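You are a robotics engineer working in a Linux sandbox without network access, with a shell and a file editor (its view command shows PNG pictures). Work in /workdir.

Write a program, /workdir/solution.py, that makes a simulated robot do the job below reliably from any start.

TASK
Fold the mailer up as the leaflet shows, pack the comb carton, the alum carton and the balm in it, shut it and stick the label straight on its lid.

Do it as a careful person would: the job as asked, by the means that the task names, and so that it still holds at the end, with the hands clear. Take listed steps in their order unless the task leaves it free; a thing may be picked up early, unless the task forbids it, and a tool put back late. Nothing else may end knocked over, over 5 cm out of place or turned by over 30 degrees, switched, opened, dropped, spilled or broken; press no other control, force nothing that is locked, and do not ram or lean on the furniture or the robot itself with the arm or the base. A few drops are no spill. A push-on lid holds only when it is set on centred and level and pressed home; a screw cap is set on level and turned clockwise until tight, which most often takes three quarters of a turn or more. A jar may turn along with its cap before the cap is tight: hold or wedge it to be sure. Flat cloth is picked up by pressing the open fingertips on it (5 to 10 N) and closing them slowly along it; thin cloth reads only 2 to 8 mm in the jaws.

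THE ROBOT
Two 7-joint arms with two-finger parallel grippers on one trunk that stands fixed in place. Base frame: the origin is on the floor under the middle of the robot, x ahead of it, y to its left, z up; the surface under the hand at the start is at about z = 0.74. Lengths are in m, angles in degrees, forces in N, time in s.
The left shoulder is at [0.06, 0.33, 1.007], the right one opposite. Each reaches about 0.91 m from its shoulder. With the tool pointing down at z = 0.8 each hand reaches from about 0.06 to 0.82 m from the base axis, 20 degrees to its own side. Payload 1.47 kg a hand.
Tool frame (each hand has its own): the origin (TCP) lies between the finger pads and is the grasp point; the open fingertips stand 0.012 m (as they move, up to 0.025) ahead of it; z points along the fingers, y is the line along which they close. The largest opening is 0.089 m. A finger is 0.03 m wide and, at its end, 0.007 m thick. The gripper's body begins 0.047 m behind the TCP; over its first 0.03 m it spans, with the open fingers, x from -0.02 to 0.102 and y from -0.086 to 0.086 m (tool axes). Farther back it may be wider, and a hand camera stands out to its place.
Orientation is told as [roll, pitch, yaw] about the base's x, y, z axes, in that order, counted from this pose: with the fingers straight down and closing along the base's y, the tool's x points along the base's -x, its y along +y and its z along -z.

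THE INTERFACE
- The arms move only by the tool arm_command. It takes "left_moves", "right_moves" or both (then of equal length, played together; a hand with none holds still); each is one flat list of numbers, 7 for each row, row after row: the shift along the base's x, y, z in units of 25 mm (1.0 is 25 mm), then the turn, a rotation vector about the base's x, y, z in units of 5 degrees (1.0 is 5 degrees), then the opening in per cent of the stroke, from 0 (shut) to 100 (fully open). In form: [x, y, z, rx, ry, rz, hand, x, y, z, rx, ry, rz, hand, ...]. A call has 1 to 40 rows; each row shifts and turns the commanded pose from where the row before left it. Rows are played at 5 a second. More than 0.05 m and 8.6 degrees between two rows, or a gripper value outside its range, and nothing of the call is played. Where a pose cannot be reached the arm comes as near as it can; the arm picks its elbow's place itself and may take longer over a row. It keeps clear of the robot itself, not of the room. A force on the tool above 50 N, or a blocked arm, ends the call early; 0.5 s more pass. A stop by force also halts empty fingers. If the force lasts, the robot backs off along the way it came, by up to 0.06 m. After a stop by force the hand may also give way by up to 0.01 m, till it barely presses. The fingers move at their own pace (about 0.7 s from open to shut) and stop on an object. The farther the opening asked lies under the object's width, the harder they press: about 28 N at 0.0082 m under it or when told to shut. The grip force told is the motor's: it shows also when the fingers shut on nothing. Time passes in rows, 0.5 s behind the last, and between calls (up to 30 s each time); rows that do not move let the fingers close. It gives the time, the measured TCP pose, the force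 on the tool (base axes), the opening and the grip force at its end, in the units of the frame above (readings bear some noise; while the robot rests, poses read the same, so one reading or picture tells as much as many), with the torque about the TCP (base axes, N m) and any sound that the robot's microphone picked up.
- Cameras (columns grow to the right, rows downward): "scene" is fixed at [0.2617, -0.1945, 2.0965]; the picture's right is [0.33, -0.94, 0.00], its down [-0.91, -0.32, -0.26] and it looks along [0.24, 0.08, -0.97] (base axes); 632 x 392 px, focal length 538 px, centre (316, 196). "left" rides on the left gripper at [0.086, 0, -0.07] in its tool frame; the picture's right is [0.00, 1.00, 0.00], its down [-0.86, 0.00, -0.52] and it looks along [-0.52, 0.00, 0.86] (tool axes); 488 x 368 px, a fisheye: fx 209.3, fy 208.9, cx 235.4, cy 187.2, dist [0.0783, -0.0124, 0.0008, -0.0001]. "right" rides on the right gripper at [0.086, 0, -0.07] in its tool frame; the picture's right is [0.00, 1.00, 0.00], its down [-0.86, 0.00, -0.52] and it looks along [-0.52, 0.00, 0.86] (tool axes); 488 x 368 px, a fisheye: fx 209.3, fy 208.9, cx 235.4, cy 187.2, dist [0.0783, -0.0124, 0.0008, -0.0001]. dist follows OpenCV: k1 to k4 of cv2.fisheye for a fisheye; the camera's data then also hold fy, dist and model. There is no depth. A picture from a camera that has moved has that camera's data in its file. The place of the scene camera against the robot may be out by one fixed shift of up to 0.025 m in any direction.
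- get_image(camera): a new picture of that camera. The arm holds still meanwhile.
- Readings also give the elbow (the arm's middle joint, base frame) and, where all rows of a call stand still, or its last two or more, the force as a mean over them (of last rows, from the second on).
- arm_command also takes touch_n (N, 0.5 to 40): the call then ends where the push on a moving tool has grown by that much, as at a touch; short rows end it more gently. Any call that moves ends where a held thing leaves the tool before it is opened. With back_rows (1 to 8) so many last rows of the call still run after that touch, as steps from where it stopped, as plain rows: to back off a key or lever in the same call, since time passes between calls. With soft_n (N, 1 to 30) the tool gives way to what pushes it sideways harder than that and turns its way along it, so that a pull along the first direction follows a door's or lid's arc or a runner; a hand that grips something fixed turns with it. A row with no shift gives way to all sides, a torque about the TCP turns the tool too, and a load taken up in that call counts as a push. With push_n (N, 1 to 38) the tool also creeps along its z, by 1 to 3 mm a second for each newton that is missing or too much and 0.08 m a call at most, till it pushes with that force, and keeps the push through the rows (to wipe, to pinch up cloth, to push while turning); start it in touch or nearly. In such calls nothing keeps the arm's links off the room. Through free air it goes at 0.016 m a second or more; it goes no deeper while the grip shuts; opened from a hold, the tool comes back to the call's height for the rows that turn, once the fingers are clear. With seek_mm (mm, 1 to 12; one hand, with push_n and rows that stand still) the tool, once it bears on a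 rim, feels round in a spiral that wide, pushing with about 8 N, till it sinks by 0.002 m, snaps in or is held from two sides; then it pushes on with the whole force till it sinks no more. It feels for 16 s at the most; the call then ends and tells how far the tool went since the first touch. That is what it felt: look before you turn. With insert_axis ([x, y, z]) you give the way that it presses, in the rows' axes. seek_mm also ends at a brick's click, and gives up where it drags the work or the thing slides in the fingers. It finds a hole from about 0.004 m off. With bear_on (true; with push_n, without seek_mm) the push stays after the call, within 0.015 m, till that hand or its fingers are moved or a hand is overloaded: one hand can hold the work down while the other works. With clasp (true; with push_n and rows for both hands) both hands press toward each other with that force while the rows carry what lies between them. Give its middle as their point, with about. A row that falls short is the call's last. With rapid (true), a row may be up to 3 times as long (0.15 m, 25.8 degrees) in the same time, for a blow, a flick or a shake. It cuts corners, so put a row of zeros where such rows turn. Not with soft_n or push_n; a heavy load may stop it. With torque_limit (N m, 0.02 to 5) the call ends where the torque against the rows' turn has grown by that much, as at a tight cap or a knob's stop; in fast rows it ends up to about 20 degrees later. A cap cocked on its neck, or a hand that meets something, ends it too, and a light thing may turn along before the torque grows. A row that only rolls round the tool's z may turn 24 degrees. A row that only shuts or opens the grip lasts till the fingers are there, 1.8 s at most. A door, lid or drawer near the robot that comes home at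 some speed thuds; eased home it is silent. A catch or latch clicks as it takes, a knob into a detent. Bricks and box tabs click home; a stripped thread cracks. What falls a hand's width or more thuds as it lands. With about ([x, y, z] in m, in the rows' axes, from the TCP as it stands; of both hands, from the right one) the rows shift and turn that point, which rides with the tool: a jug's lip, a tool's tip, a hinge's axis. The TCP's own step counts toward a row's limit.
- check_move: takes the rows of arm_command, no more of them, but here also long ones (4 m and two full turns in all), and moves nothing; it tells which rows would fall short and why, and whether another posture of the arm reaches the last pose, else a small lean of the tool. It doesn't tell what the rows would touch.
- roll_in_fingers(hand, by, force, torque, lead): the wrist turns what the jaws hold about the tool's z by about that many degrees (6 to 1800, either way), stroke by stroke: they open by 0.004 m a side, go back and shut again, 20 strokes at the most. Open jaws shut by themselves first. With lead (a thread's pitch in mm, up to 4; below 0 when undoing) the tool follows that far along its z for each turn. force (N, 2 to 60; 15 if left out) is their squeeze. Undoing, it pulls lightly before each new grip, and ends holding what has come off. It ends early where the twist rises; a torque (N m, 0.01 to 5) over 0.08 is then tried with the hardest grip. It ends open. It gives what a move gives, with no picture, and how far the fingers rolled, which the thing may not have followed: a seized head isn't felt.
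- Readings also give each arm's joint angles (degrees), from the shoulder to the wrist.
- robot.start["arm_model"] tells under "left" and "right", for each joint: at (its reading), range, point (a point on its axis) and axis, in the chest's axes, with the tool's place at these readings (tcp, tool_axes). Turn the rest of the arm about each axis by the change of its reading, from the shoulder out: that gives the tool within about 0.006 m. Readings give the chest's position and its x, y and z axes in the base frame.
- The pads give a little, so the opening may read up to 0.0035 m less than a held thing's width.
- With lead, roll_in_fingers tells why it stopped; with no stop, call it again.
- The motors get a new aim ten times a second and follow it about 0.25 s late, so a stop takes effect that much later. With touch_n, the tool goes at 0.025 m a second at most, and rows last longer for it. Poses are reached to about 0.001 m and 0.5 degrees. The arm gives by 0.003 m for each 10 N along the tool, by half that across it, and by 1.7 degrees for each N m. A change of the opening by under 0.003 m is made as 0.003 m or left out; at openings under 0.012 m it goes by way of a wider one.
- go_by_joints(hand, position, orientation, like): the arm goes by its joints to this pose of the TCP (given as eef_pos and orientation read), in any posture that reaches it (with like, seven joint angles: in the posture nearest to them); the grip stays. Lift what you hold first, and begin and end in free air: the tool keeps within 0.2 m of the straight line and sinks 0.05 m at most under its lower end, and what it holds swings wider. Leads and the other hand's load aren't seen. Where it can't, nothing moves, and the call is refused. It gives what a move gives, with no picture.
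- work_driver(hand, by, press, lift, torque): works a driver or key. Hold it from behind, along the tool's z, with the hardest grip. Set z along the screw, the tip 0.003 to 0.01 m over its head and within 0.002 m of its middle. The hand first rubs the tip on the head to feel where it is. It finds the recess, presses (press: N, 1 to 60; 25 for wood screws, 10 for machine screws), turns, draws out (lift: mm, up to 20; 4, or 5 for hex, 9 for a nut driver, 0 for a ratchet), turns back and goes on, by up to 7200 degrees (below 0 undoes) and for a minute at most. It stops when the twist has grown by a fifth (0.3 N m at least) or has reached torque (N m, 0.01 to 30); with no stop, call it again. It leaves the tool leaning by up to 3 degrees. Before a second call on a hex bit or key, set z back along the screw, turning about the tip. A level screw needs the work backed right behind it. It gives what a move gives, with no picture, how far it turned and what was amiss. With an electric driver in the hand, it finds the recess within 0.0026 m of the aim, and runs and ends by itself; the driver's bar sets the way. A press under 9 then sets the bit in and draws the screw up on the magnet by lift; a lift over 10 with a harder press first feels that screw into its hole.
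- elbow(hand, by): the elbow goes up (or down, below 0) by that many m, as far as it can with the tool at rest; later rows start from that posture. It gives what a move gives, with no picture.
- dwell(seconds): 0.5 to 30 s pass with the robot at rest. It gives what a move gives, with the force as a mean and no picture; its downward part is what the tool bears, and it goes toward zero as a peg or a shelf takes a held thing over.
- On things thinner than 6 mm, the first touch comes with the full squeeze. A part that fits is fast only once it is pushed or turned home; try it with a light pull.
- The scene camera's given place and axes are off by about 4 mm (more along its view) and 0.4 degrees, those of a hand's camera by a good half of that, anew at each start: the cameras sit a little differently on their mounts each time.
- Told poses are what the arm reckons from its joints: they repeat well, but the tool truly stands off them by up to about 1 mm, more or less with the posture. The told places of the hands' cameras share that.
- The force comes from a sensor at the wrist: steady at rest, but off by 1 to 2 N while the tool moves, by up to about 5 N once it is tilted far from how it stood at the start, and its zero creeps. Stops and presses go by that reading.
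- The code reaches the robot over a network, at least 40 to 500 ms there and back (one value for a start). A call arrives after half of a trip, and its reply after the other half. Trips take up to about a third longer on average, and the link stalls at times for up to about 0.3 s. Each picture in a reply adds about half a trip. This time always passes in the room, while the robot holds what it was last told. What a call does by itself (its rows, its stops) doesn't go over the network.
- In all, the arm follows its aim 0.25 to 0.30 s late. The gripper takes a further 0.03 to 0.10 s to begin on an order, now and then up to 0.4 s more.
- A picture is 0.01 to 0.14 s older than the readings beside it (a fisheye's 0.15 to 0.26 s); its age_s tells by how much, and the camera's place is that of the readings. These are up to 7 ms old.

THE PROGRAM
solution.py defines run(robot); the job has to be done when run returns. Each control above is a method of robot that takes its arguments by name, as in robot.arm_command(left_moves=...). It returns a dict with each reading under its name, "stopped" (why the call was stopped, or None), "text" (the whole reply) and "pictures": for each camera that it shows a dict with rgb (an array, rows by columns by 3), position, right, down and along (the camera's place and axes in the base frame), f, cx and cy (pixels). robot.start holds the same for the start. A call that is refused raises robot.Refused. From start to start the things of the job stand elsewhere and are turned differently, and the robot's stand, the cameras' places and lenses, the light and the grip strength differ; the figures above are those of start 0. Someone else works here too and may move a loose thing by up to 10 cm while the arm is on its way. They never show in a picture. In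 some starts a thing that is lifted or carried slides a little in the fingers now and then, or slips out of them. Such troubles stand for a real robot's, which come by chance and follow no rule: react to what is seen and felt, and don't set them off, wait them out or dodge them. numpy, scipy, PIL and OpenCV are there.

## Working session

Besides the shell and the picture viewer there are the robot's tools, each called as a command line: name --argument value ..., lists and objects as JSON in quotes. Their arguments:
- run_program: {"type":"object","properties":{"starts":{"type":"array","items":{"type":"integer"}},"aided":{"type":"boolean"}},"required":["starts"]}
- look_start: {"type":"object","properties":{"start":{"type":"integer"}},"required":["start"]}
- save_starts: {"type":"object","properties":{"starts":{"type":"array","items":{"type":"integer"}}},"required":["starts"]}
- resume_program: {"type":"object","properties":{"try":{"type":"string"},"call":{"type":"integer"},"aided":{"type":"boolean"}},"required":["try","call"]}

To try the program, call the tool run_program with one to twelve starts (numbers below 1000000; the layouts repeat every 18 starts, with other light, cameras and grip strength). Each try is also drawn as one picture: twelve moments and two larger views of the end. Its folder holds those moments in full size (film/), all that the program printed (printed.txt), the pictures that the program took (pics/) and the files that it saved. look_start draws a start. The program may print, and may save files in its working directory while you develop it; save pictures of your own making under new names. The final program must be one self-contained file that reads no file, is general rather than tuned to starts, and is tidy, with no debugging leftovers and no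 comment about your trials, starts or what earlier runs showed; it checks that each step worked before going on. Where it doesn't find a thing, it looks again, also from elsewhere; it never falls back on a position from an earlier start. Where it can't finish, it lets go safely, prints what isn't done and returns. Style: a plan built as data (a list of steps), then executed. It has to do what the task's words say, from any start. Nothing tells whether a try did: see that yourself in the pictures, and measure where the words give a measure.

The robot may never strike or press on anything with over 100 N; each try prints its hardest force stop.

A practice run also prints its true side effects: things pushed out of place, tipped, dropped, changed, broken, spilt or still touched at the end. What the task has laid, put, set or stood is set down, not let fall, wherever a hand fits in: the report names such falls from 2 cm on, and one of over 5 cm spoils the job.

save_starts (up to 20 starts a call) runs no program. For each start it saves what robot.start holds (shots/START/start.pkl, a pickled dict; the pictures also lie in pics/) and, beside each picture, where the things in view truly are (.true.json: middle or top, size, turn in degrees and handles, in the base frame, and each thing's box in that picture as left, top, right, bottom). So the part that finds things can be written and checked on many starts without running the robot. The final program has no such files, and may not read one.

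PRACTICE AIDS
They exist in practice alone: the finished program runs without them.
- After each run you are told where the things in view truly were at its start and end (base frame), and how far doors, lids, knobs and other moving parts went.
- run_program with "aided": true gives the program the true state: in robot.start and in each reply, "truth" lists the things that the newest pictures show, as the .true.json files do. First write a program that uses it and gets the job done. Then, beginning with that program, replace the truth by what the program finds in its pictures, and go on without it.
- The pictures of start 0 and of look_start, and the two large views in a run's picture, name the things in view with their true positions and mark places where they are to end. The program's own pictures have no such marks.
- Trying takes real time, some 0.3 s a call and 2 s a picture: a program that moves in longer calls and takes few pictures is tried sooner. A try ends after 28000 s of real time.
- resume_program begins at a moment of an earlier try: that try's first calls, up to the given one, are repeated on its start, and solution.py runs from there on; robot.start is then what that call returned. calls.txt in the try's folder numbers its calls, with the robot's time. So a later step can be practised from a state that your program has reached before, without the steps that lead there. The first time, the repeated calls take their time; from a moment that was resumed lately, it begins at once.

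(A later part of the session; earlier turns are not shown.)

```bash
cd /workdir/dev; cat src/p4_motion.py src/p5_job.py
```

```text
# ---------------------------------------------------------------- motion

FULL_OPENING = 88.8
WRIST = 247.0      # from the tool centre point back to the wrist
FOLDED = 225.0     # the least distance of the wrist from the shoulder
ELBOW_MAX = 167    # and the elbow's angle a little short of it
GIVE = 0.3         # mm by which an arm yields to each newton


def row(start, end):
    """The row of arm_command that leads from one pose to the next."""
    shift, spin = between(start, end)
    return [*shift / 25, *spin / 5, min(100, 100 * end.w / FULL_OPENING)]


class Arm:
    """An arm's joints, as the robot describes them."""

    def __init__(self, model, chest):
        self.at, self.limits = np.array(model["at"]), np.transpose(model["range"])
        self.joints = list(zip(1000 * np.add(chest, model["point"]), model["axis"]))
        self.tool = Pose(1000 * np.add(chest, model["tcp"]), np.transpose(model["tool_axes"]), 0)
        self.shoulder = self.joints[0][0]

    def pose_at(self, angles):
        p, R, w = self.tool
        for (point, axis), angle in reversed(list(zip(self.joints, angles - self.at))):
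            turn = rot(axis, angle)
            p, R = point + turn @ (p - point), turn @ R
        return Pose(p, R, w)

    def wrist(self, pose):
        """Where the wrist is, from the shoulder."""
        return pose.p - WRIST * pose.R[:, 2] - self.shoulder

    def direction(self, pose):
        return bearing(self.wrist(pose))

    def unfolded(self, pose):
        """The pose, moved outward if the arm cannot fold up that tightly."""
        level, height = np.linalg.norm(self.wrist(pose)[:2]), self.wrist(pose)[2]
        lacking = np.sqrt(max(0, FOLDED ** 2 - height ** 2)) - level
        return pose.plus(max(0, lacking) * heading(self.direction(pose)))

    def posture(self, pose):
        """How strained the arm is at this pose, and its easiest joint angles there."""
        easy = np.array([self.direction(pose) * self.joints[0][1][2], 10, 0, 110, 0, 60, 0])
        limits = self.limits + [[10], [-10]]
        limits[1, 3] = ELBOW_MAX

        def errors(angles):
            shift, spin = between(self.pose_at(angles), pose)
            return [*shift, *4 * spin, *(angles - easy) * [8, 1, 8, 1, 2, 2, 1] / 200]

        tries = [least_squares(errors, np.clip([*easy[:6], roll], *limits), bounds=limits, ftol=1e-3)
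                 for roll in (-120, 0, 120)]
        best = min(tries, key=lambda result: result.cost)
        return np.linalg.norm(best.fun), best.x


class Rig:
    """The robot's two arms, and the latest of each of its readings."""

    def __init__(self, robot):
        self.robot, self.reply = robot, robot.start
        self.hands = [Hand(self, side) for side in SIDES]
        self.clicks = 0    # how many have been heard

    def call(self, control, **arguments):
        try:
            reply = getattr(self.robot, control)(**arguments)
        except self.robot.Refused as refusal:
            raise Trouble(f"{control} was refused: {refusal}") from refusal
        self.reply = {**self.reply, **reply}
        self.clicks += "click" in str(reply.get("heard"))

    def move(self, paths, step=40.0, turn=8.0, **options):
        """Take each hand through its list of poses in straight rows, and see that they arrive."""
        waypoints = [[hand.aim for hand in paths]]
        for goals in zip(*paths.values()):
            legs = [(aim, goal, between(aim, goal)) for aim, goal in zip(waypoints[-1], goals)]
            count = max(1, *(int(np.ceil(max(np.linalg.norm(shift) / step,
                                             np.linalg.norm(spin) / turn)))
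                             for _, _, (shift, spin) in legs))
            waypoints += [[Pose(aim.p + part * shift, turned(part * spin) @ aim.R, goal.w)
                           for aim, goal, (shift, spin) in legs]
                          for part in np.arange(1, count + 1) / count]
        del waypoints[0]
        while waypoints:
            del waypoints[:self.play(dict(zip(paths, zip(*waypoints[:40]))), options)]

    def play(self, paths, options):
        """Play one row for each pose; tell how many of them are done with (None: the whole move)."""
        self.call("arm_command", **options, **{
            f"{hand.name}_moves": np.ravel([row(*leg) for leg in zip((hand.aim, *path), path)]).tolist()
            for hand, path in paths.items()})
        stop, text = self.reply["stopped"] or "", self.reply["text"]
        astray = "out of reach" in text and any(hand.strayed_from(path[-1]) for hand, path in paths.items())
        holders = {hand: [hand.aim] for hand in self.hands if hand.holds and hand not in paths}
        for hand, path in paths.items():
            hand.aim = path[-1]
        if stop or astray or "push_n" in options:
            for hand in self.hands if stop else paths:
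                hand.resync()
        parted, touched = "left the tool" in stop, "as was asked" in stop
        need(not (parted and any(hand.carries for hand in paths)), "the load slipped from the fingers")
        need(parted or touched or not stop, stop)
        need(stop or not astray, "a hand fell short of its pose")
        if stop and holders:    # a stop takes the push off both hands
            self.move(holders)
        return int(re.search(r"row (\d+)", stop)[1]) if parted else None if touched else len(path)


def clearance(pose, points):
    """How far a hand that comes along its fingers to this pose stays from the points."""
    x, y, z = ((points - pose.p) @ pose.R - fingers_ahead(pose.w) * Z).T
    parts = ((-15, 15, pose.w / 2 + 11, 0),         # fingers: from x, to x, half width, depth
             (-18, 18, 50 + 0.38 * pose.w, 50),     # their linkage
             (-28, 112, 52, 62), (-57, 0, 30, 105))    # the body and what it bears
    return min(np.max([x0 - x, x - x1, abs(y) - half, z + depth], 0).min()
               for x0, x1, half, depth in parts)


class Hand:
    def __init__(self, rig, side):
        self.rig, self.side, self.name = rig, side, "left" if side == LEFT else "right"
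        self.arm = Arm(rig.robot.start["arm_model"][self.name], rig.reply["chest position"])
        self.aim = self.pose            # the pose last asked for
        self.zero = np.zeros(3)         # the force reading in free air
        self.holds = None               # how or where it keeps the mailer in place
        self.carries = None             # while it carries a thing: the pose to take that back to

    def reading(self, name):
        return np.array(self.rig.reply[f"{self.name}_{name}"], float)

    @property
    def pose(self):
        R = Rotation.from_euler("xyz", self.reading("orientation"), degrees=True).as_matrix()
        opening = min(FULL_OPENING, 1000 * self.reading("opening"))
        return Pose(1000 * self.reading("eef_pos"), R @ DOWN, opening)

    @property
    def force(self):
        return self.reading("contact_force") - self.zero

    def tips(self, spot=(0, 0, 0)):
        p, R, w = self.pose
        return p + R @ (np.asarray(spot) + fingers_ahead(w) * Z)

    def resync(self):
        self.aim = self.pose.opened(self.aim.w)

    def strayed_from(self, pose, distance=10, angle=4):
        shift, spin = between(self.pose, pose)
        return np.linalg.norm(shift) > distance or np.linalg.norm(spin) > angle

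    def go(self, *poses, **options):
        self.rig.move({self: poses}, **options)

    def shift(self, shift, **options):
        self.go(self.aim.plus(shift), **options)

    def withdraw(self, distance):
        self.shift(-distance * self.aim.R[:, 2])

    def grip(self, w):
        self.go(self.aim.opened(w))

    def push(self, force, direction, *poses, **options):
        """Push with this force, at rest or on the way through the poses."""
        self.go(*(poses or [self.aim] * 7), insert_axis=list(map(float, direction)),
                push_n=float(np.clip(force - self.zero @ direction, 1, 38)), **options)

    def ease_off(self, shift):
        """Leave a push, during which the arm's true aim has crept on."""
        self.shift(shift, step=np.linalg.norm(shift) / 3)
        self.resync()

    def bear(self, force):
        """Sink until the fingers press straight down with this force."""
        lowest = self.aim.p[2] - GIVE * force - 10
        for _ in range(8):
            excess = self.force - force * Z
            excess[:2] *= np.linalg.norm(excess[:2]) > 4
            if np.linalg.norm(excess) < 1 + force / 10 or self.aim.p[2] < lowest:
                break
            self.shift(np.clip(GIVE * excess, -7, 7))
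        need(self.force[2] > force / 2, "the fingers found nothing to press on")

    def lean_and_twist(self, pose):
        """The tool's lean from upright, and the bearing of its camera as the wrist can reach it."""
        back, arm = -pose.R[:, 2], self.arm.direction(pose)
        lean = unit(np.cross(Z, back)) * np.degrees(np.arccos(np.clip(back[2], -1, 1)))
        return lean, arm + wrap(bearing(turned(-lean) @ pose.R[:, 0]) - arm)

    def crossing(self, goal):
        """Poses that lead straight to the goal, with the wrist turning the way it can."""
        (lean0, twist0), (lean1, twist1) = map(self.lean_and_twist, (self.aim, goal))
        return [Pose(self.aim.p + part * (goal.p - self.aim.p),
                     turned(lean0 + part * (lean1 - lean0))
                     @ tool(Z, heading(twist0 + part * (twist1 - twist0))), goal.w)
                for part in np.linspace(0, 1, int(abs(twist1 - twist0) / 30) + 2)[1:]]

    def swing_to(self, pose):
        """Go by the joints, which leaves the arm in an easy posture."""
        self.rig.call("go_by_joints", hand=self.name, position=(pose.p / 1000).tolist(),
                      orientation=Rotation.from_matrix(pose.R @ DOWN).as_euler("xyz", True).tolist(),
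                      like=self.arm.posture(pose)[1].tolist())
        self.resync()
        need(not self.rig.reply["stopped"], self.rig.reply["stopped"])

    def fly(self, goal, height):
        """Go to a pose in free air by way of this height above the table."""
        first, last = (pose.plus(Z * max(0, TABLE + height - pose.p[2])) for pose in (self.aim, goal))
        if self.strayed_from(first):
            self.go(self.arm.unfolded(first))
        try:
            self.swing_to(last)
        except Trouble:    # from an upright tool, the wrist can bend any way
            self.go(*self.crossing(last._replace(R=turned(-self.lean_and_twist(last)[0]) @ last.R)))
            try:
                self.swing_to(last)
            except Trouble:
                self.go(last)
        self.go(goal)
        self.zero = self.reading("contact_force")
# ---------------------------------------------------------------- the workplace

SQUARE = -90.0              # the mailer's yaw when its front wall faces the robot
SIDE_RESTS = (0, 50, 90)    # a side wall lies flat, has sprung back or is locked


class Job:
    """The hands, the cameras and all that has been seen so far."""

    def __init__(self, robot):
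        self.rig = Rig(robot)
        self.hands = dict(zip(SIDES, self.rig.hands))
        self.cameras = {hand.name: Camera(robot.start["pictures"][hand.name]["rgb"])
                        for hand in self.hands.values()}
        self.mailer = {}      # its state, as last seen
        self.folds = {}       # the angles that its creased panels are expected at
        self.room = None
        self.goods = {}       # the frame of each good that is not packed yet
        self.feeder = None    # the frame of the label on its feeder
        self.lifted = set()   # the names of the things that have been on their way to the box
        self.clicks = {}      # how many had been heard when the work on each side began
        self.views = []

    @property
    def place(self):
        return np.array([self.mailer[name] for name in ("x", "y", "yaw")])

    @property
    def box(self):
        return Frame(*self.place)

    def photograph(self, *sides):
        self.rig.call("dwell", seconds=0.5)
        self.views = []
        for side in sides or SIDES:
            name = self.hands[side].name
            self.rig.call("get_image", camera=name)
            self.views.append(View(self.rig.reply["pictures"][name], self.cameras[name]))
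        return self.views

    def expect(self, folds):
        self.folds.update(folds)
        self.mailer.update(folds)

    def look(self, *unsure):
        """Find the mailer's place and folds anew; the unsure panels may be at any angle."""
        views = self.photograph()
        slack = {"x": 4, "y": 4, "yaw": 2, "lid": 2, **dict.fromkeys([*self.folds, *unsure], 4)}

        def merit(state):
            confirmed, denied = agreement(MAILER, state, views)
            surprises = [abs(state.get(name, 0) - expected.get(name, 0)) for name in unsure]
            return confirmed - 2 * denied - np.minimum(surprises, 24).sum() / 3

        for radius, turn, step in ((0, 0, 0), (24, 8, 3), (120, 30, 8), (240, 180, 14)):
            expected = {**self.mailer, **self.folds}
            guesses = [search(MAILER, expected, views, radius, turn, step) if radius else expected]
            for name in unsure:
                angles = SIDE_RESTS if "outer" in name else range(-25, 91, 5)
                guesses.append(max(({**guesses[-1], name: angle} for angle in angles), key=merit))
            state = max((fit(MAILER, guess, views, slack) for guess in guesses), key=merit)
            confirmed, denied = agreement(MAILER, state, views)
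            if confirmed > 30 + 4 * denied:
                self.mailer = state
                self.folds.update({name: state[name] for name in unsure})
                return
        raise Trouble("the mailer does not look as expected")

    def sight_goods(self):
        """Note where the latest pictures show the goods, and tell which ones they show."""
        seen = {good: find_good(good, self.views, self.room) for good in self.goods}
        seen = {good: frame for good, frame in seen.items() if frame}
        self.goods.update(seen)
        return seen

    def fly(self, side, pose):
        """Take a hand over everything on the table to a pose given in the base frame."""
        top = MAILER.points(self.mailer)[:, 2].max() - TABLE
        self.let_go(side)
        self.hands[side].fly(pose, max(top, FEEDER_TOP) + 75)

    def stand_off(self, *sides, away=190):
        """Lift hands clear of the mailer, to where their cameras see it."""
        for s in sides:
            spot = (max(self.mailer["x"] - 20, 400), self.mailer["y"] - away * s, TABLE + 250)
            pose = tips_at(spot, leaning(15, -s * Y, -s * Y))
            if self.hands[s].strayed_from(pose):
                self.fly(s, pose)

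    def let_go(self, side):
        hand = self.hands[side]
        if hand.holds == "grip":
            hand.grip(40)
            self.expect({"front": 90 if self.folds.get(("outer", LEFT), 0) > 70 else 74})
        elif hand.holds == "astride":
            hand.grip(FULL_OPENING)
        elif hand.holds:
            hand.shift((hand.pose.p[2] - hand.aim.p[2] + 35 - fingers_ahead(hand.aim.w)) * Z)
            hand.grip(0)
        if hand.holds:
            hand.holds = None
            hand.withdraw(80)

    def press_down(self, s, u, v, w, force, look=True):
        """Pin the mailer to the table with the fingertips of hand s."""
        hand, R = self.hands[s], leaning(12, s * X, s * X)

        def above(z, opening=0):
            return self.box(tips_at((u, v, CARD + z), R, opening, (15, 0, 0)))

        self.fly(s, above(85))
        if look:
            self.look()
        hand.go(above(85), above(9))
        hand.go(above(6, w), above(1.5, w))
        hand.holds = "floor"
        hand.bear(force)

    def grip_front_wall(self, s, u):
        """Hold the mailer by its front wall with hand s, its floor lightly on the table."""
        hand = self.hands[s]
        if hand.holds == "grip":
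            return

        def at(v, z, w):
            return self.box(tips_at((s * u, v - FLOOR_V, z), leaning(15, s * X, s * X), w))

        self.fly(s, at(-6, 85, 44))
        self.look("front")
        hand.go(at(-6, 75, 44), at(-6, 30, 44))
        hand.go(at(0, 30, 14))
        hand.holds = "grip"
        hand.grip(0)
        need(1 < hand.pose.w < 5, "the fingers missed the front wall")
        hand.bear(4)
        self.expect({"front": 90})
        self.look()

    def press_wall(self, s, wall):
        """Pin the box to the table by the top edge of its "front" wall or of its "side" wall s."""
        hand = self.hands[s]
        spot, out, lean, w, force = {
            "side": ((s * 84.7, -20, WALL_TOP), s * X, 18, 16, 18),
            "front": ((0, -FLOOR_V - CARD / 2, WALL_TOP), -Y, 16, 40, 25)}[wall]
        if hand.holds == wall:
            return

        def above(z, aside=0):
            return self.box(tips_at(spot + z * Z + aside * out, leaning(lean, out, out), w, (-6, 0, 0)))

        self.fly(s, above(50, 30))
        self.look()
        hand.go(above(12), above(2))
        hand.holds = wall
        hand.bear(force)
        self.look()
```

```bash
cd /workdir/dev; cat src/p6_prepare.py src/p7_fold.py
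```

```text
# ---------------------------------------------------------------- getting ready

class Station(NamedTuple):
    """What a stage of the work asks of the mailer's place, in the mailer's frame."""
    best_x: float
    room: list       # the outline that tall things must stay out of
    footing: list    # spots that need the table under them


FLOOR_CORNERS = [(u, v) for u in (-83, 83) for v in (-40, 40)]
FOR_BACK_WALL = Station(440, [(-225, -48), (-120, -112), (120, -112), (225, -48), (225, 48),
                              (135, 110), (200, 170), (200, 285), (-70, 285), (-225, 48)],
                        FLOOR_CORNERS)
FOR_FRONT_WALL = Station(480, [(-225, -48), (-120, -112), (0, -190), (130, -190), (225, -48),
                               (225, 48), (130, 150), (-130, 150), (-225, 48)],
                         FLOOR_CORNERS + [(32, -128)])
FOR_THE_REST = Station(465, [(-225, -48), (-170, -110), (170, -110), (250, -70), (250, 95),
                             (130, 200), (-130, 170), (-225, 48)], FLOOR_CORNERS)
STATIONS = (FOR_BACK_WALL, FOR_FRONT_WALL, FOR_THE_REST)
STEER_U = 186.0          # where the jaws straddle a flat inner wall to steer the mailer
STEER_OPENING = 79.0     # the jaws just touch that wall, which is not to be squeezed


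def at_places(places, spots):
    """Where spots of the mailer's frame lie for each (x, y, yaw) of the mailer."""
    x, y, yaw = np.moveaxis(np.asarray(places, float)[..., None], -2, 0)
    u, v = np.asarray(spots, float).T[:2]
    return np.stack([x + cos(yaw) * u - sin(yaw) * v, y + sin(yaw) * u + cos(yaw) * v], -1)


def drawback(room, station, places, margin):
    """How ill the places suit a station."""
    outline = np.linspace(station.room, np.roll(station.room, 1, 0), 12).reshape(-1, 2)
    cramped = margin - room.grid.at(room.clear, at_places(places, outline)).min(-1)
    overhang = margin - room.grid.at(room.inside, at_places(places, station.footing)).min(-1)
    x, y, yaw = np.transpose(places)
    return (10 * (cramped.clip(0) + overhang.clip(0) + (abs(wrap(yaw - SQUARE)) - 2).clip(0))
            + np.hypot(x - station.best_x, 0.6 * y))


def best_place(room, station):
    places = np.array([(x, y, SQUARE) for x in range(280, 600, 5) for y in range(-60, 220, 5)])
    return places[drawback(room, station, places, 14).argmin()]


def routes_between(start, goal):
    """Series of places that lead from one to the other by way of various detours."""
    routes, turn = [], wrap(goal[2] - start[2])
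    for turn in [turn, turn - 360 * np.sign(turn)][:1 + (abs(turn) > 140)]:
        end = np.array([*goal[:2], start[2] + turn])
        for shift in 20 * (np.indices((11, 11)).reshape(2, -1).T - 5):
            via = (start + end)[:2] / 2 + shift
            for parts in ((0.5, 0.5), (0, 1)):
                stops = [start, *([*via, start[2] + part * turn] for part in parts), end]
                routes.append(np.vstack([np.linspace(*leg, 8) for leg in zip(stops, stops[1:])]))
    return np.array(routes)


def plan_steering(job, goal):
    """The side to steer by, where that hand's camera points (along u), and the route."""
    room, routes, plans = job.room, routes_between(job.place, goal), []
    steps = np.diff(routes, axis=1)
    rightward = steps[..., 0] * cos(routes[:, 1:, 2]) + steps[..., 1] * sin(routes[:, 1:, 2])

    def lack(margin, distances, spots):
        return (margin - room.grid.at(distances, at_places(routes, spots)).min(-1)).clip(0).sum(-1)

    rim = job.box.local(MAILER.points(job.mailer))[::12]
    common = (np.linalg.norm(steps, axis=2).sum(1)
              + 10 * (lack(18, room.clear, rim) + lack(70, room.inside, [(0, 0)])))
    for s, hand in job.hands.items():
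        arms = at_places(routes, [(s * STEER_U, 0)])[:, :, 0] - hand.arm.shoulder[:2]
        stretch = (abs(np.linalg.norm(arms, axis=2) - 470) - 200).clip(0).sum(1)
        for camera in SIDES:
            twist = abs(wrap(routes[..., 2] + 90 * (1 - camera) - bearing(arms.T).T))
            body = [(s * STEER_U + camera * x, y) for x, y in ((0, 86), (0, -86), (-25, 0), (105, 0))]
            cost = (common + 3 * (s * rightward).clip(0).sum(1) + 20 * (camera != s)
                    + 20 * (stretch + (twist - 150).clip(0).sum(1) + lack(15, room.clear, body))
                    + 20 * lack(15, room.inside, [(s * STEER_U, v) for v in (-45, 45)]))
            plans.append((cost.min(), s, camera, routes[cost.argmin()]))
    return min(plans, key=lambda plan: plan[0])[1:]


def survey(job):
    """Find everything, and calibrate the hand cameras on the flat mailer."""
    for s, hand in job.hands.items():
        hand.swing_to(Pose(np.array([460, -290 * s, TABLE + 290]), tool(Z, X), 0))
        hand.grip(0)
    wide = job.photograph()
    job.mailer = search(MAILER, dict(x=440, y=40, yaw=SQUARE), wide, 280, 180, 14)
    close = []
    for s, hand in job.hands.items():
        middle = np.array([np.clip(job.mailer["x"], 420, 500), job.mailer["y"], TABLE])
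        for twist, out in ((85, 20), (0, 60), (-110, 70)):
            toward = heading(s * twist)
            job.fly(s, tips_at(middle + (0, -s * out, 200), leaning(8, toward, toward)))
            close += job.photograph(s)
        job.stand_off(s)
    close += job.photograph()
    job.mailer = fit(MAILER, job.mailer, close, dict(x=20, y=20, yaw=10))
    job.mailer = fit(MAILER, job.mailer, close, dict(x=20, y=20, yaw=10),
                     list(job.cameras.values()), reaches=(6, 4, 3, 2, 2))
    for view in close:
        confirmed, denied = agreement(MAILER, job.mailer, [view])
        need(confirmed > 10 * denied, "the mailer was not seen lying flat and still")
    job.feeder = find_feeder(wide[1:], 460, -330, 240) or seek_feeder(job)
    job.room = Room(wide + close, job.mailer, job.feeder)
    for good in GOODS:
        job.goods[good] = find_good(good, wide + close, job.room) or seek(job, good)


def seek_feeder(job):
    """Look for the label from several places above the table."""
    for x, y, twist in ((420, -300, -60), (560, -330, 0), (360, -330, 100), (450, -150, 90)):
        job.fly(RIGHT, tips_at((x, y, TABLE + 260), tool(Z, heading(twist))))
        frame = find_feeder(job.photograph(RIGHT), x, y, 240)
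        if frame:
            return frame
    raise Trouble("the label is nowhere to be seen")


def steer(job, s, camera, route):
    """Slide the mailer along the route, the jaws of hand s loosely astride its flat side."""
    hand, start = job.hands[s], job.box

    def astride(z, w):
        return job.box(tips_at((s * STEER_U, 0, z), tool(Z, camera * X), w))

    across = (s * (at_places(route, [(s * STEER_U, 0)])[:, 0, 1] - job.mailer["y"])).max()
    job.stand_off(-s, away=max(190, 270 + across))
    job.fly(s, astride(70, FULL_OPENING))
    job.look()
    need(np.linalg.norm(job.box.origin - start.origin) < 15, "the mailer has been moved")
    hand.go(astride(10, FULL_OPENING), astride(1, FULL_OPENING))
    hand.holds = "astride"
    hand.bear(3)
    sink = fingers_ahead(STEER_OPENING) - fingers_ahead(FULL_OPENING)
    hand.go(*[hand.aim.plus(sink * Z).opened(STEER_OPENING)] * 3)
    hand.bear(4)
    for places in (route, route[-1:], route[-1:]):
        grasp = job.box.relative(hand.aim)
        hand.go(*(Frame(*place)(grasp) for place in places), step=14, turn=3.5, touch_n=24)
        blocked, yaw = job.rig.reply["stopped"], bearing((hand.aim.R @ grasp.R.T)[:, 0])
        job.mailer.update(zip("xy", hand.aim.p - rot(Z, yaw) @ grasp.p), yaw=yaw)
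        job.look()
        tr('steered', _r(job.box.local(hand.tips()), 1))
        miss = job.place - route[-1]
        if blocked or np.linalg.norm(miss[:2]) < 5 and abs(wrap(miss[2])) < 1.5:
            break
    job.let_go(s)


def bring_to(job, station):
    """Make sure that the mailer lies where the next stage has room."""
    goal = best_place(job.room, station)
    for tolerance in (12, 20, 30, 40, 50):
        if drawback(job.room, station, job.place, 8) < drawback(job.room, station, goal, 8) + tolerance:
            return clear_the_way(job, [job.place])
        s, camera, route = plan_steering(job, goal)
        clear_the_way(job, route)
        steer(job, s, camera, route)
        job.look()
    raise Trouble("the mailer does not follow the fingers")


def clear_the_way(job, route):
    """Set aside the goods that lie where the mailer and the fingers will pass."""
    room = job.room
    aside = room.grid.distance_from([
        *at_places(route, job.box.local(MAILER.points(job.mailer))[::6]),
        *(at_places(best_place(room, station), station.room) for station in STATIONS)])
    job.sight_goods()
    for good in GOODS:
        if room.grid.at(aside, good.top(job.goods[good])).min() < 5:
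            set_aside(job, good, aside)


# ---------------------------------------------------------------- folding the tray
#
# Card springs back by almost half of its fold, so each panel is bent well past upright.

def trace(job, hand, pose_at, angles, **options):
    """Take a hand through the poses, given in the mailer's frame, for these fold angles."""
    box = job.box
    hand.go(*(box(pose_at(angle)) for angle in angles), **options)


def start_back_wall(job):
    """Bend the lid up a little by the friction of a pad against the cut edge of its wing."""
    hand, crease = job.hands[RIGHT], Crease((0, FLOOR_V, CARD / 2), Y)
    spot, out = np.array([90, 180.6, 0]), heading(70.3)
    R = leaning(5, out, np.cross(out, Z))    # the other finger stays above the card
    pad = (0, 35 * np.sign(R[:, 1] @ out), 0)
    beside = tips_at(spot + 8 * out + 2 * Z, R, 70, pad)
    if job.mailer.get("back", 0) > 9:
        return
    job.press_down(LEFT, -25, -2, 0, 25)
    job.fly(RIGHT, job.box(beside.plus(45 * Z)))
    job.look()
    box, angles = job.box, (0, 10, 25, 42, 60)
    hand.go(box(beside))
    hand.push(6, -Z)
    for _ in range(4):
        hand.push(10, box.R @ -out)
        if hand.force @ box.R @ out > 7.5 and (box.local(hand.tips(pad)) - spot) @ out < 2:
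            break
    for a, b in zip(angles, angles[1:]):
        rise = box.R @ (crease.swing(b, spot) - crease.swing(a, spot))
        hand.push(5, box.R @ rot(crease.axis, (a + b) / 2) @ -out, hand.aim.plus(rise), step=4)
    hand.ease_off(box.R @ (35 * out - 5 * Z))
    hand.shift(30 * Z)
    job.look("back")
    need(job.mailer["back"] > 9, "the back wall stayed flat")


def fold_back_wall(job):
    """Raise the lid by its flap, then push near its foot, so that its own crease is spared."""
    hand, crease = job.hands[RIGHT], Crease((0, FLOOR_V, CARD / 2), Y)

    def behind_lid(angle):
        R = rot(X, -ramp(angle, (36, 0), (60, 46), (108, 0))) @ leaning(38, X, Y)
        spot = crease.at(angle, ramp(angle, (60, 168), (76, 88)), ramp(angle, (0, 30), (40, 26), (58, 1.5)))
        return tips_at(spot + ramp(angle, (60, 50), (76, 22)) * X, R, 0,
                       (-15, ramp(angle, (95, -7), (115, 7)), 0))

    first = np.clip(job.mailer["back"] - 6, 14, 30)
    job.fly(RIGHT, job.box(behind_lid(first).plus(42 * X)))
    if job.mailer["back"] < 32:
        if job.hands[LEFT].holds is None:
            job.press_down(LEFT, -25, -2, 0, 25)
        trace(job, hand, behind_lid, [*span(first, 60), 60, *span(60, 76), 76, 76, *span(76, 30, 10)])
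        job.expect({"back": 37})
    job.press_down(LEFT, -190, 0, 64, 28)
    job.look()
    trace(job, hand, behind_lid, [*span(30, 143), 143])
    trace(job, hand, behind_lid, span(143, 55, 10))
    hand.shift(job.box.R @ (65, 0, 20))
    job.expect({"back": 64})
    job.stand_off(RIGHT)
    job.look("back")
    need(job.mailer["back"] > 55, "the back wall sprang back")


def start_front_wall(job):
    """Tip the mailer back by its lid, get a finger under the front wall and scoop that up."""
    hand, holder = job.hands[RIGHT], job.hands[LEFT]
    front, back = Crease((32, -FLOOR_V, CARD / 2), -Y), Crease((-30, FLOOR_V, CARD / 2), Y)

    def scooping(spot, w=26):
        return tips_at(spot, leaning(ramp(spot[2], (30, 45), (55, 32)), -Y, X), w, (0, w / 2, 0))

    def on_lid(angle):
        R = leaning(12, -X, -X)
        return tips_at(back.at(angle, 185, -CARD / 2), R, 0, leading_corner(R, 0, -back.inward(angle)))

    if job.mailer.get("front", 0) > 30:
        return
    job.stand_off(*SIDES)
    job.look("back", "front")
    upright = job.mailer["back"]
    job.fly(RIGHT, job.box(scooping((32, -124, 7), 50)))
    job.fly(LEFT, job.box(on_lid(upright + 8)))
    trace(job, holder, on_lid, span(upright + 8, upright - 12, 2))
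    hand.go(job.box(scooping((32, -88, 7), 50)), step=8)
    trace(job, holder, on_lid, span(upright - 12, upright + 8, 2))
    job.press_down(LEFT, -35, 8, 0, 25, look=False)
    job.expect({"front": 15})
    job.look("front")
    need(job.mailer["front"] > 8, "the finger did not get under the front wall")
    trace(job, hand, lambda angle: scooping(front.at(angle, ramp(angle, (20, 47), (60, 57)))),
          [*span(15, 105, 10), 105, *span(105, 60, 15)])
    hand.shift(job.box.R @ (0, -65, 0))
    job.expect({"front": 42})
    job.stand_off(RIGHT)
    job.look("front")
    need(job.mailer["front"] > 30, "the front wall stayed flat")


def fold_front_wall(job):
    hand, crease = job.hands[RIGHT], Crease((32, -FLOOR_V, CARD / 2), -Y)

    def shoving(angle):
        lean = ramp(angle, (30, 52), (45, 50), (90, 22), (140, 8))
        R = tool((-0.1, -sin(lean), cos(lean)), -X)
        return tips_at(crease.at(angle, 57.5), R, 0, leading_corner(R, 0, crease.inward(angle)))

    job.press_down(LEFT, -168, 0, 64, 27)
    job.fly(RIGHT, job.box(shoving(30).plus((0, -30, 10))))
    job.look()
    trace(job, hand, shoving, [*span(30, 155), 155, *span(155, 70, 10)])
    hand.shift(job.box.R @ (0, -15, 70))
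    job.expect({"front": 72})
    job.stand_off(RIGHT)
    job.look("front")
    need(job.mailer["front"] > 62, "the front wall sprang back")


def sweep_ear(job, s, ear, behind_ear, away, last):
    """Turn an ear in with the flat of the shut fingers, coming from its outer face."""
    hand = job.hands[s]
    job.fly(s, job.box(behind_ear(-25).plus((s * 54, away, 50))))
    job.look()
    hand.go(job.box(behind_ear(-25).plus((s * 4, away, 0))))
    trace(job, hand, behind_ear, [*span(-25, last, 10), last, *span(last, last / 2, 15)])
    hand.shift(job.box.R @ (s * 40, 0, 60))
    job.expect({ear: 82})
    job.look(ear)
    need(job.mailer[ear] > 58, "the ear sprang back")


def fold_back_ear(job, s):
    wall = Crease((s * 80, FLOOR_V, CARD / 2), Y)

    def behind_ear(angle):
        lean = ramp(angle, (0, job.mailer["back"] - 2), (30, 63))
        height = ramp(angle, (-20, 34), (30, 26), (90, 17), (140, 16), (170, 17))
        crease = Crease(wall.at(lean, height, 0), s * X, wall.inward(lean))
        return blade(slanted(s, 38, ramp(angle, (40, 0), (90, 12)), -s * X),
                     crease.at(angle, ramp(angle, (90, 29), (150, 25))), crease.inward(angle))

    job.stand_off(s)
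    job.press_down(-s, -s * 35, 6, 36, 20)    # the spread knuckles keep both walls from following
    job.look("back", "front")
    sweep_ear(job, s, ("back ear", s), behind_ear, 10, 160)


def fold_front_ear(job, s):
    crease = Crease((s * 80, -FLOOR_V, 27), s * X, Y)

    def behind_ear(angle):
        return blade(slanted(s, 35, 0, -s * X), crease.at(angle, 29), crease.inward(angle))

    job.grip_front_wall(-s, 52)
    sweep_ear(job, s, ("front ear", s), behind_ear, -10, 172)


def rolling(s, angle):
    """The hand's pose while the inner wall points at this angle: 0 flat, 90 up, 270 home."""
    lean = ramp(angle, (120, 40), (180, 20), (215, 10), (240, 0))
    R = rot(Y, s * lean) @ tool((0, -ramp(angle, (60, 0), (140, 0.2)), 1), Y)
    outer = np.sign(R[0, 1]) * s
    if angle <= 90:
        slack = max(0, 35 * np.tan(np.radians(40 - angle)))
        spot = Crease((s * 83.2, -15, CARD / 2), s * X).at(angle, 100, CARD / 2 + slack)
        return tips_at(spot, R, 0, (0, -7 * outer, 0))
    spot = Crease((s * 79.7, -15, 67), s * X).at(angle, ramp(angle, (90, 34.5), (150, 47)), 5)
    w = ramp(angle, (90, 0), (140, 48))
    if angle >= 180:
        w = (ramp(angle, (225, 84.7), (245, 88)) - s * spot[0]) / cos(lean)
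    spot += Z * ramp(angle, (245, 0), (262, 5))
    spot -= R[:, 2] * ramp(angle, (60, 0), (140, 3))
    return tips_at(spot, R, w, (0, -outer * (w / 2 + ramp(angle, (150, 7), (170, 0))), 0))


def raise_side(job, s):
    """Get a finger under a flat side, while the other hand tilts the mailer, and raise it."""
    hand, holder = job.hands[s], job.hands[-s]
    pivot, tilt, first = (85, 22, 52) if job.mailer.get(("outer", -s), 0) > 45 else (218, 11, 35)
    edge, R, level = Crease((-s * pivot, 0, 0), s * X), rolling(s, 0).R, holder.aim
    end = edge.swing(tilt, np.array([s * 219, -15, 0]))

    def under(out, up):
        return job.box(tips_at(end + (s * out, 0, up), R, 0, (0, -7 * s * np.sign(R[0, 1]), 0)))

    job.fly(s, under(40, 10))
    trace(job, holder, lambda angle: edge.carry(angle, job.box.relative(level)), span(0, tilt))
    hand.go(under(20, -40), under(-12, -42))
    job.rig.move({hand: [job.box(rolling(s, first))], holder: [level]}, step=8)
    job.expect({("outer", s): 50})
    for a, b in ((first, 140), (140, 185)):
        trace(job, hand, lambda angle: rolling(s, angle), [*span(a, b, 8), b])


def catch_side(job, s):
    """Take a side that has sprung back half way between the fingers, and raise it."""
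    hand, crease = job.hands[s], Crease((s * 83.2, 0, CARD / 2), s * X)
    first = job.mailer["outer", s] - 96
    pose = job.box(crease.carry(first, rolling(s, 175)))
    job.fly(s, pose.plus(-50 * pose.R[:, 2]))
    trace(job, hand, lambda angle: crease.carry(angle, rolling(s, 175)), span(first, 0))


def seat_tab(job, s):
    """Pinch a rolled side wall together and push it down, until its tab clicks into the floor."""
    hand = job.hands[s]
    for _ in range(4):    # the tab drags on the floor; rising fingers help it along
        hand.grip(0)
        hand.shift(4 * Z, step=1)
        pinched = hand.pose.w
        tr('pinched', pinched)
        if pinched < 12:
            break
        hand.grip(pinched + 4)
        hand.shift(-9 * Z, step=3)
    for _ in range(9 if 8 < pinched < 12 else 0):
        if job.rig.clicks == job.clicks[s] and hand.force[2] < 32:
            hand.shift(-3 * Z, step=1.5)
    tr('pushed')
    hand.go(*[hand.pose.opened(30)] * 2, hand.pose.opened(30).plus(60 * Z))
    need(8 < pinched < 12, "the side wall did not roll together")
    hand.go(*(job.box(tips_at((s * 80, -10, z), tool((0, -0.1, 1), Y))) for z in (85, 85, 70)))
    hand.bear(12)
    hand.shift(40 * Z)


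def roll_side(job, s):
    """Raise a side wall over the ears, roll its inner half down and lock its tab."""
    hand = job.hands[s]
    if job.rig.clicks == job.clicks.setdefault(s, job.rig.clicks):
        job.stand_off(s)
        job.grip_front_wall(-s, 38 if job.mailer.get(("outer", -s), 0) > 45 else 52)
        (catch_side if job.mailer.get(("outer", s), 0) > 28 else raise_side)(job, s)
        job.expect({("top", s): 55, ("inner", s): 50})
        for a, b, step in ((185, 245, 8), (245, 268, 3)):
            trace(job, hand, lambda angle: rolling(s, angle), [*span(a, b, step), b])
        seat_tab(job, s)
    need(job.rig.clicks > job.clicks[s], "the tab did not click home")
    job.expect({("outer", s): 89.5, ("top", s): 86, ("inner", s): 94, ("front ear", s): 89,
                ("back ear", s): 89, "front": 90})
    job.stand_off(s)
    job.look()


def stand_back_wall(job):
    hand, crease = job.hands[RIGHT], Crease((50, FLOOR_V, CARD / 2), Y)

    def behind_lid(angle):
        spot = crease.at(angle, 170, CARD / 2 + 25 * cos(angle))
        return tips_at(spot, slanted(RIGHT, 38, 0, Y), 0, (-15, 0, 0))

    job.stand_off(RIGHT)
    job.grip_front_wall(LEFT, 38)
    first = job.mailer["back"] - 6
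    job.fly(RIGHT, job.box(behind_lid(first).plus(70 * X)))
    trace(job, hand, behind_lid, [*span(first, 96), 96, *span(96, 70)])
    hand.shift(job.box.R @ (90, 0, 0))
    job.expect({"back": 90})
    job.stand_off(*SIDES)
    job.look("back")
    need(job.mailer["back"] > 85, "the back wall sprang back")
```

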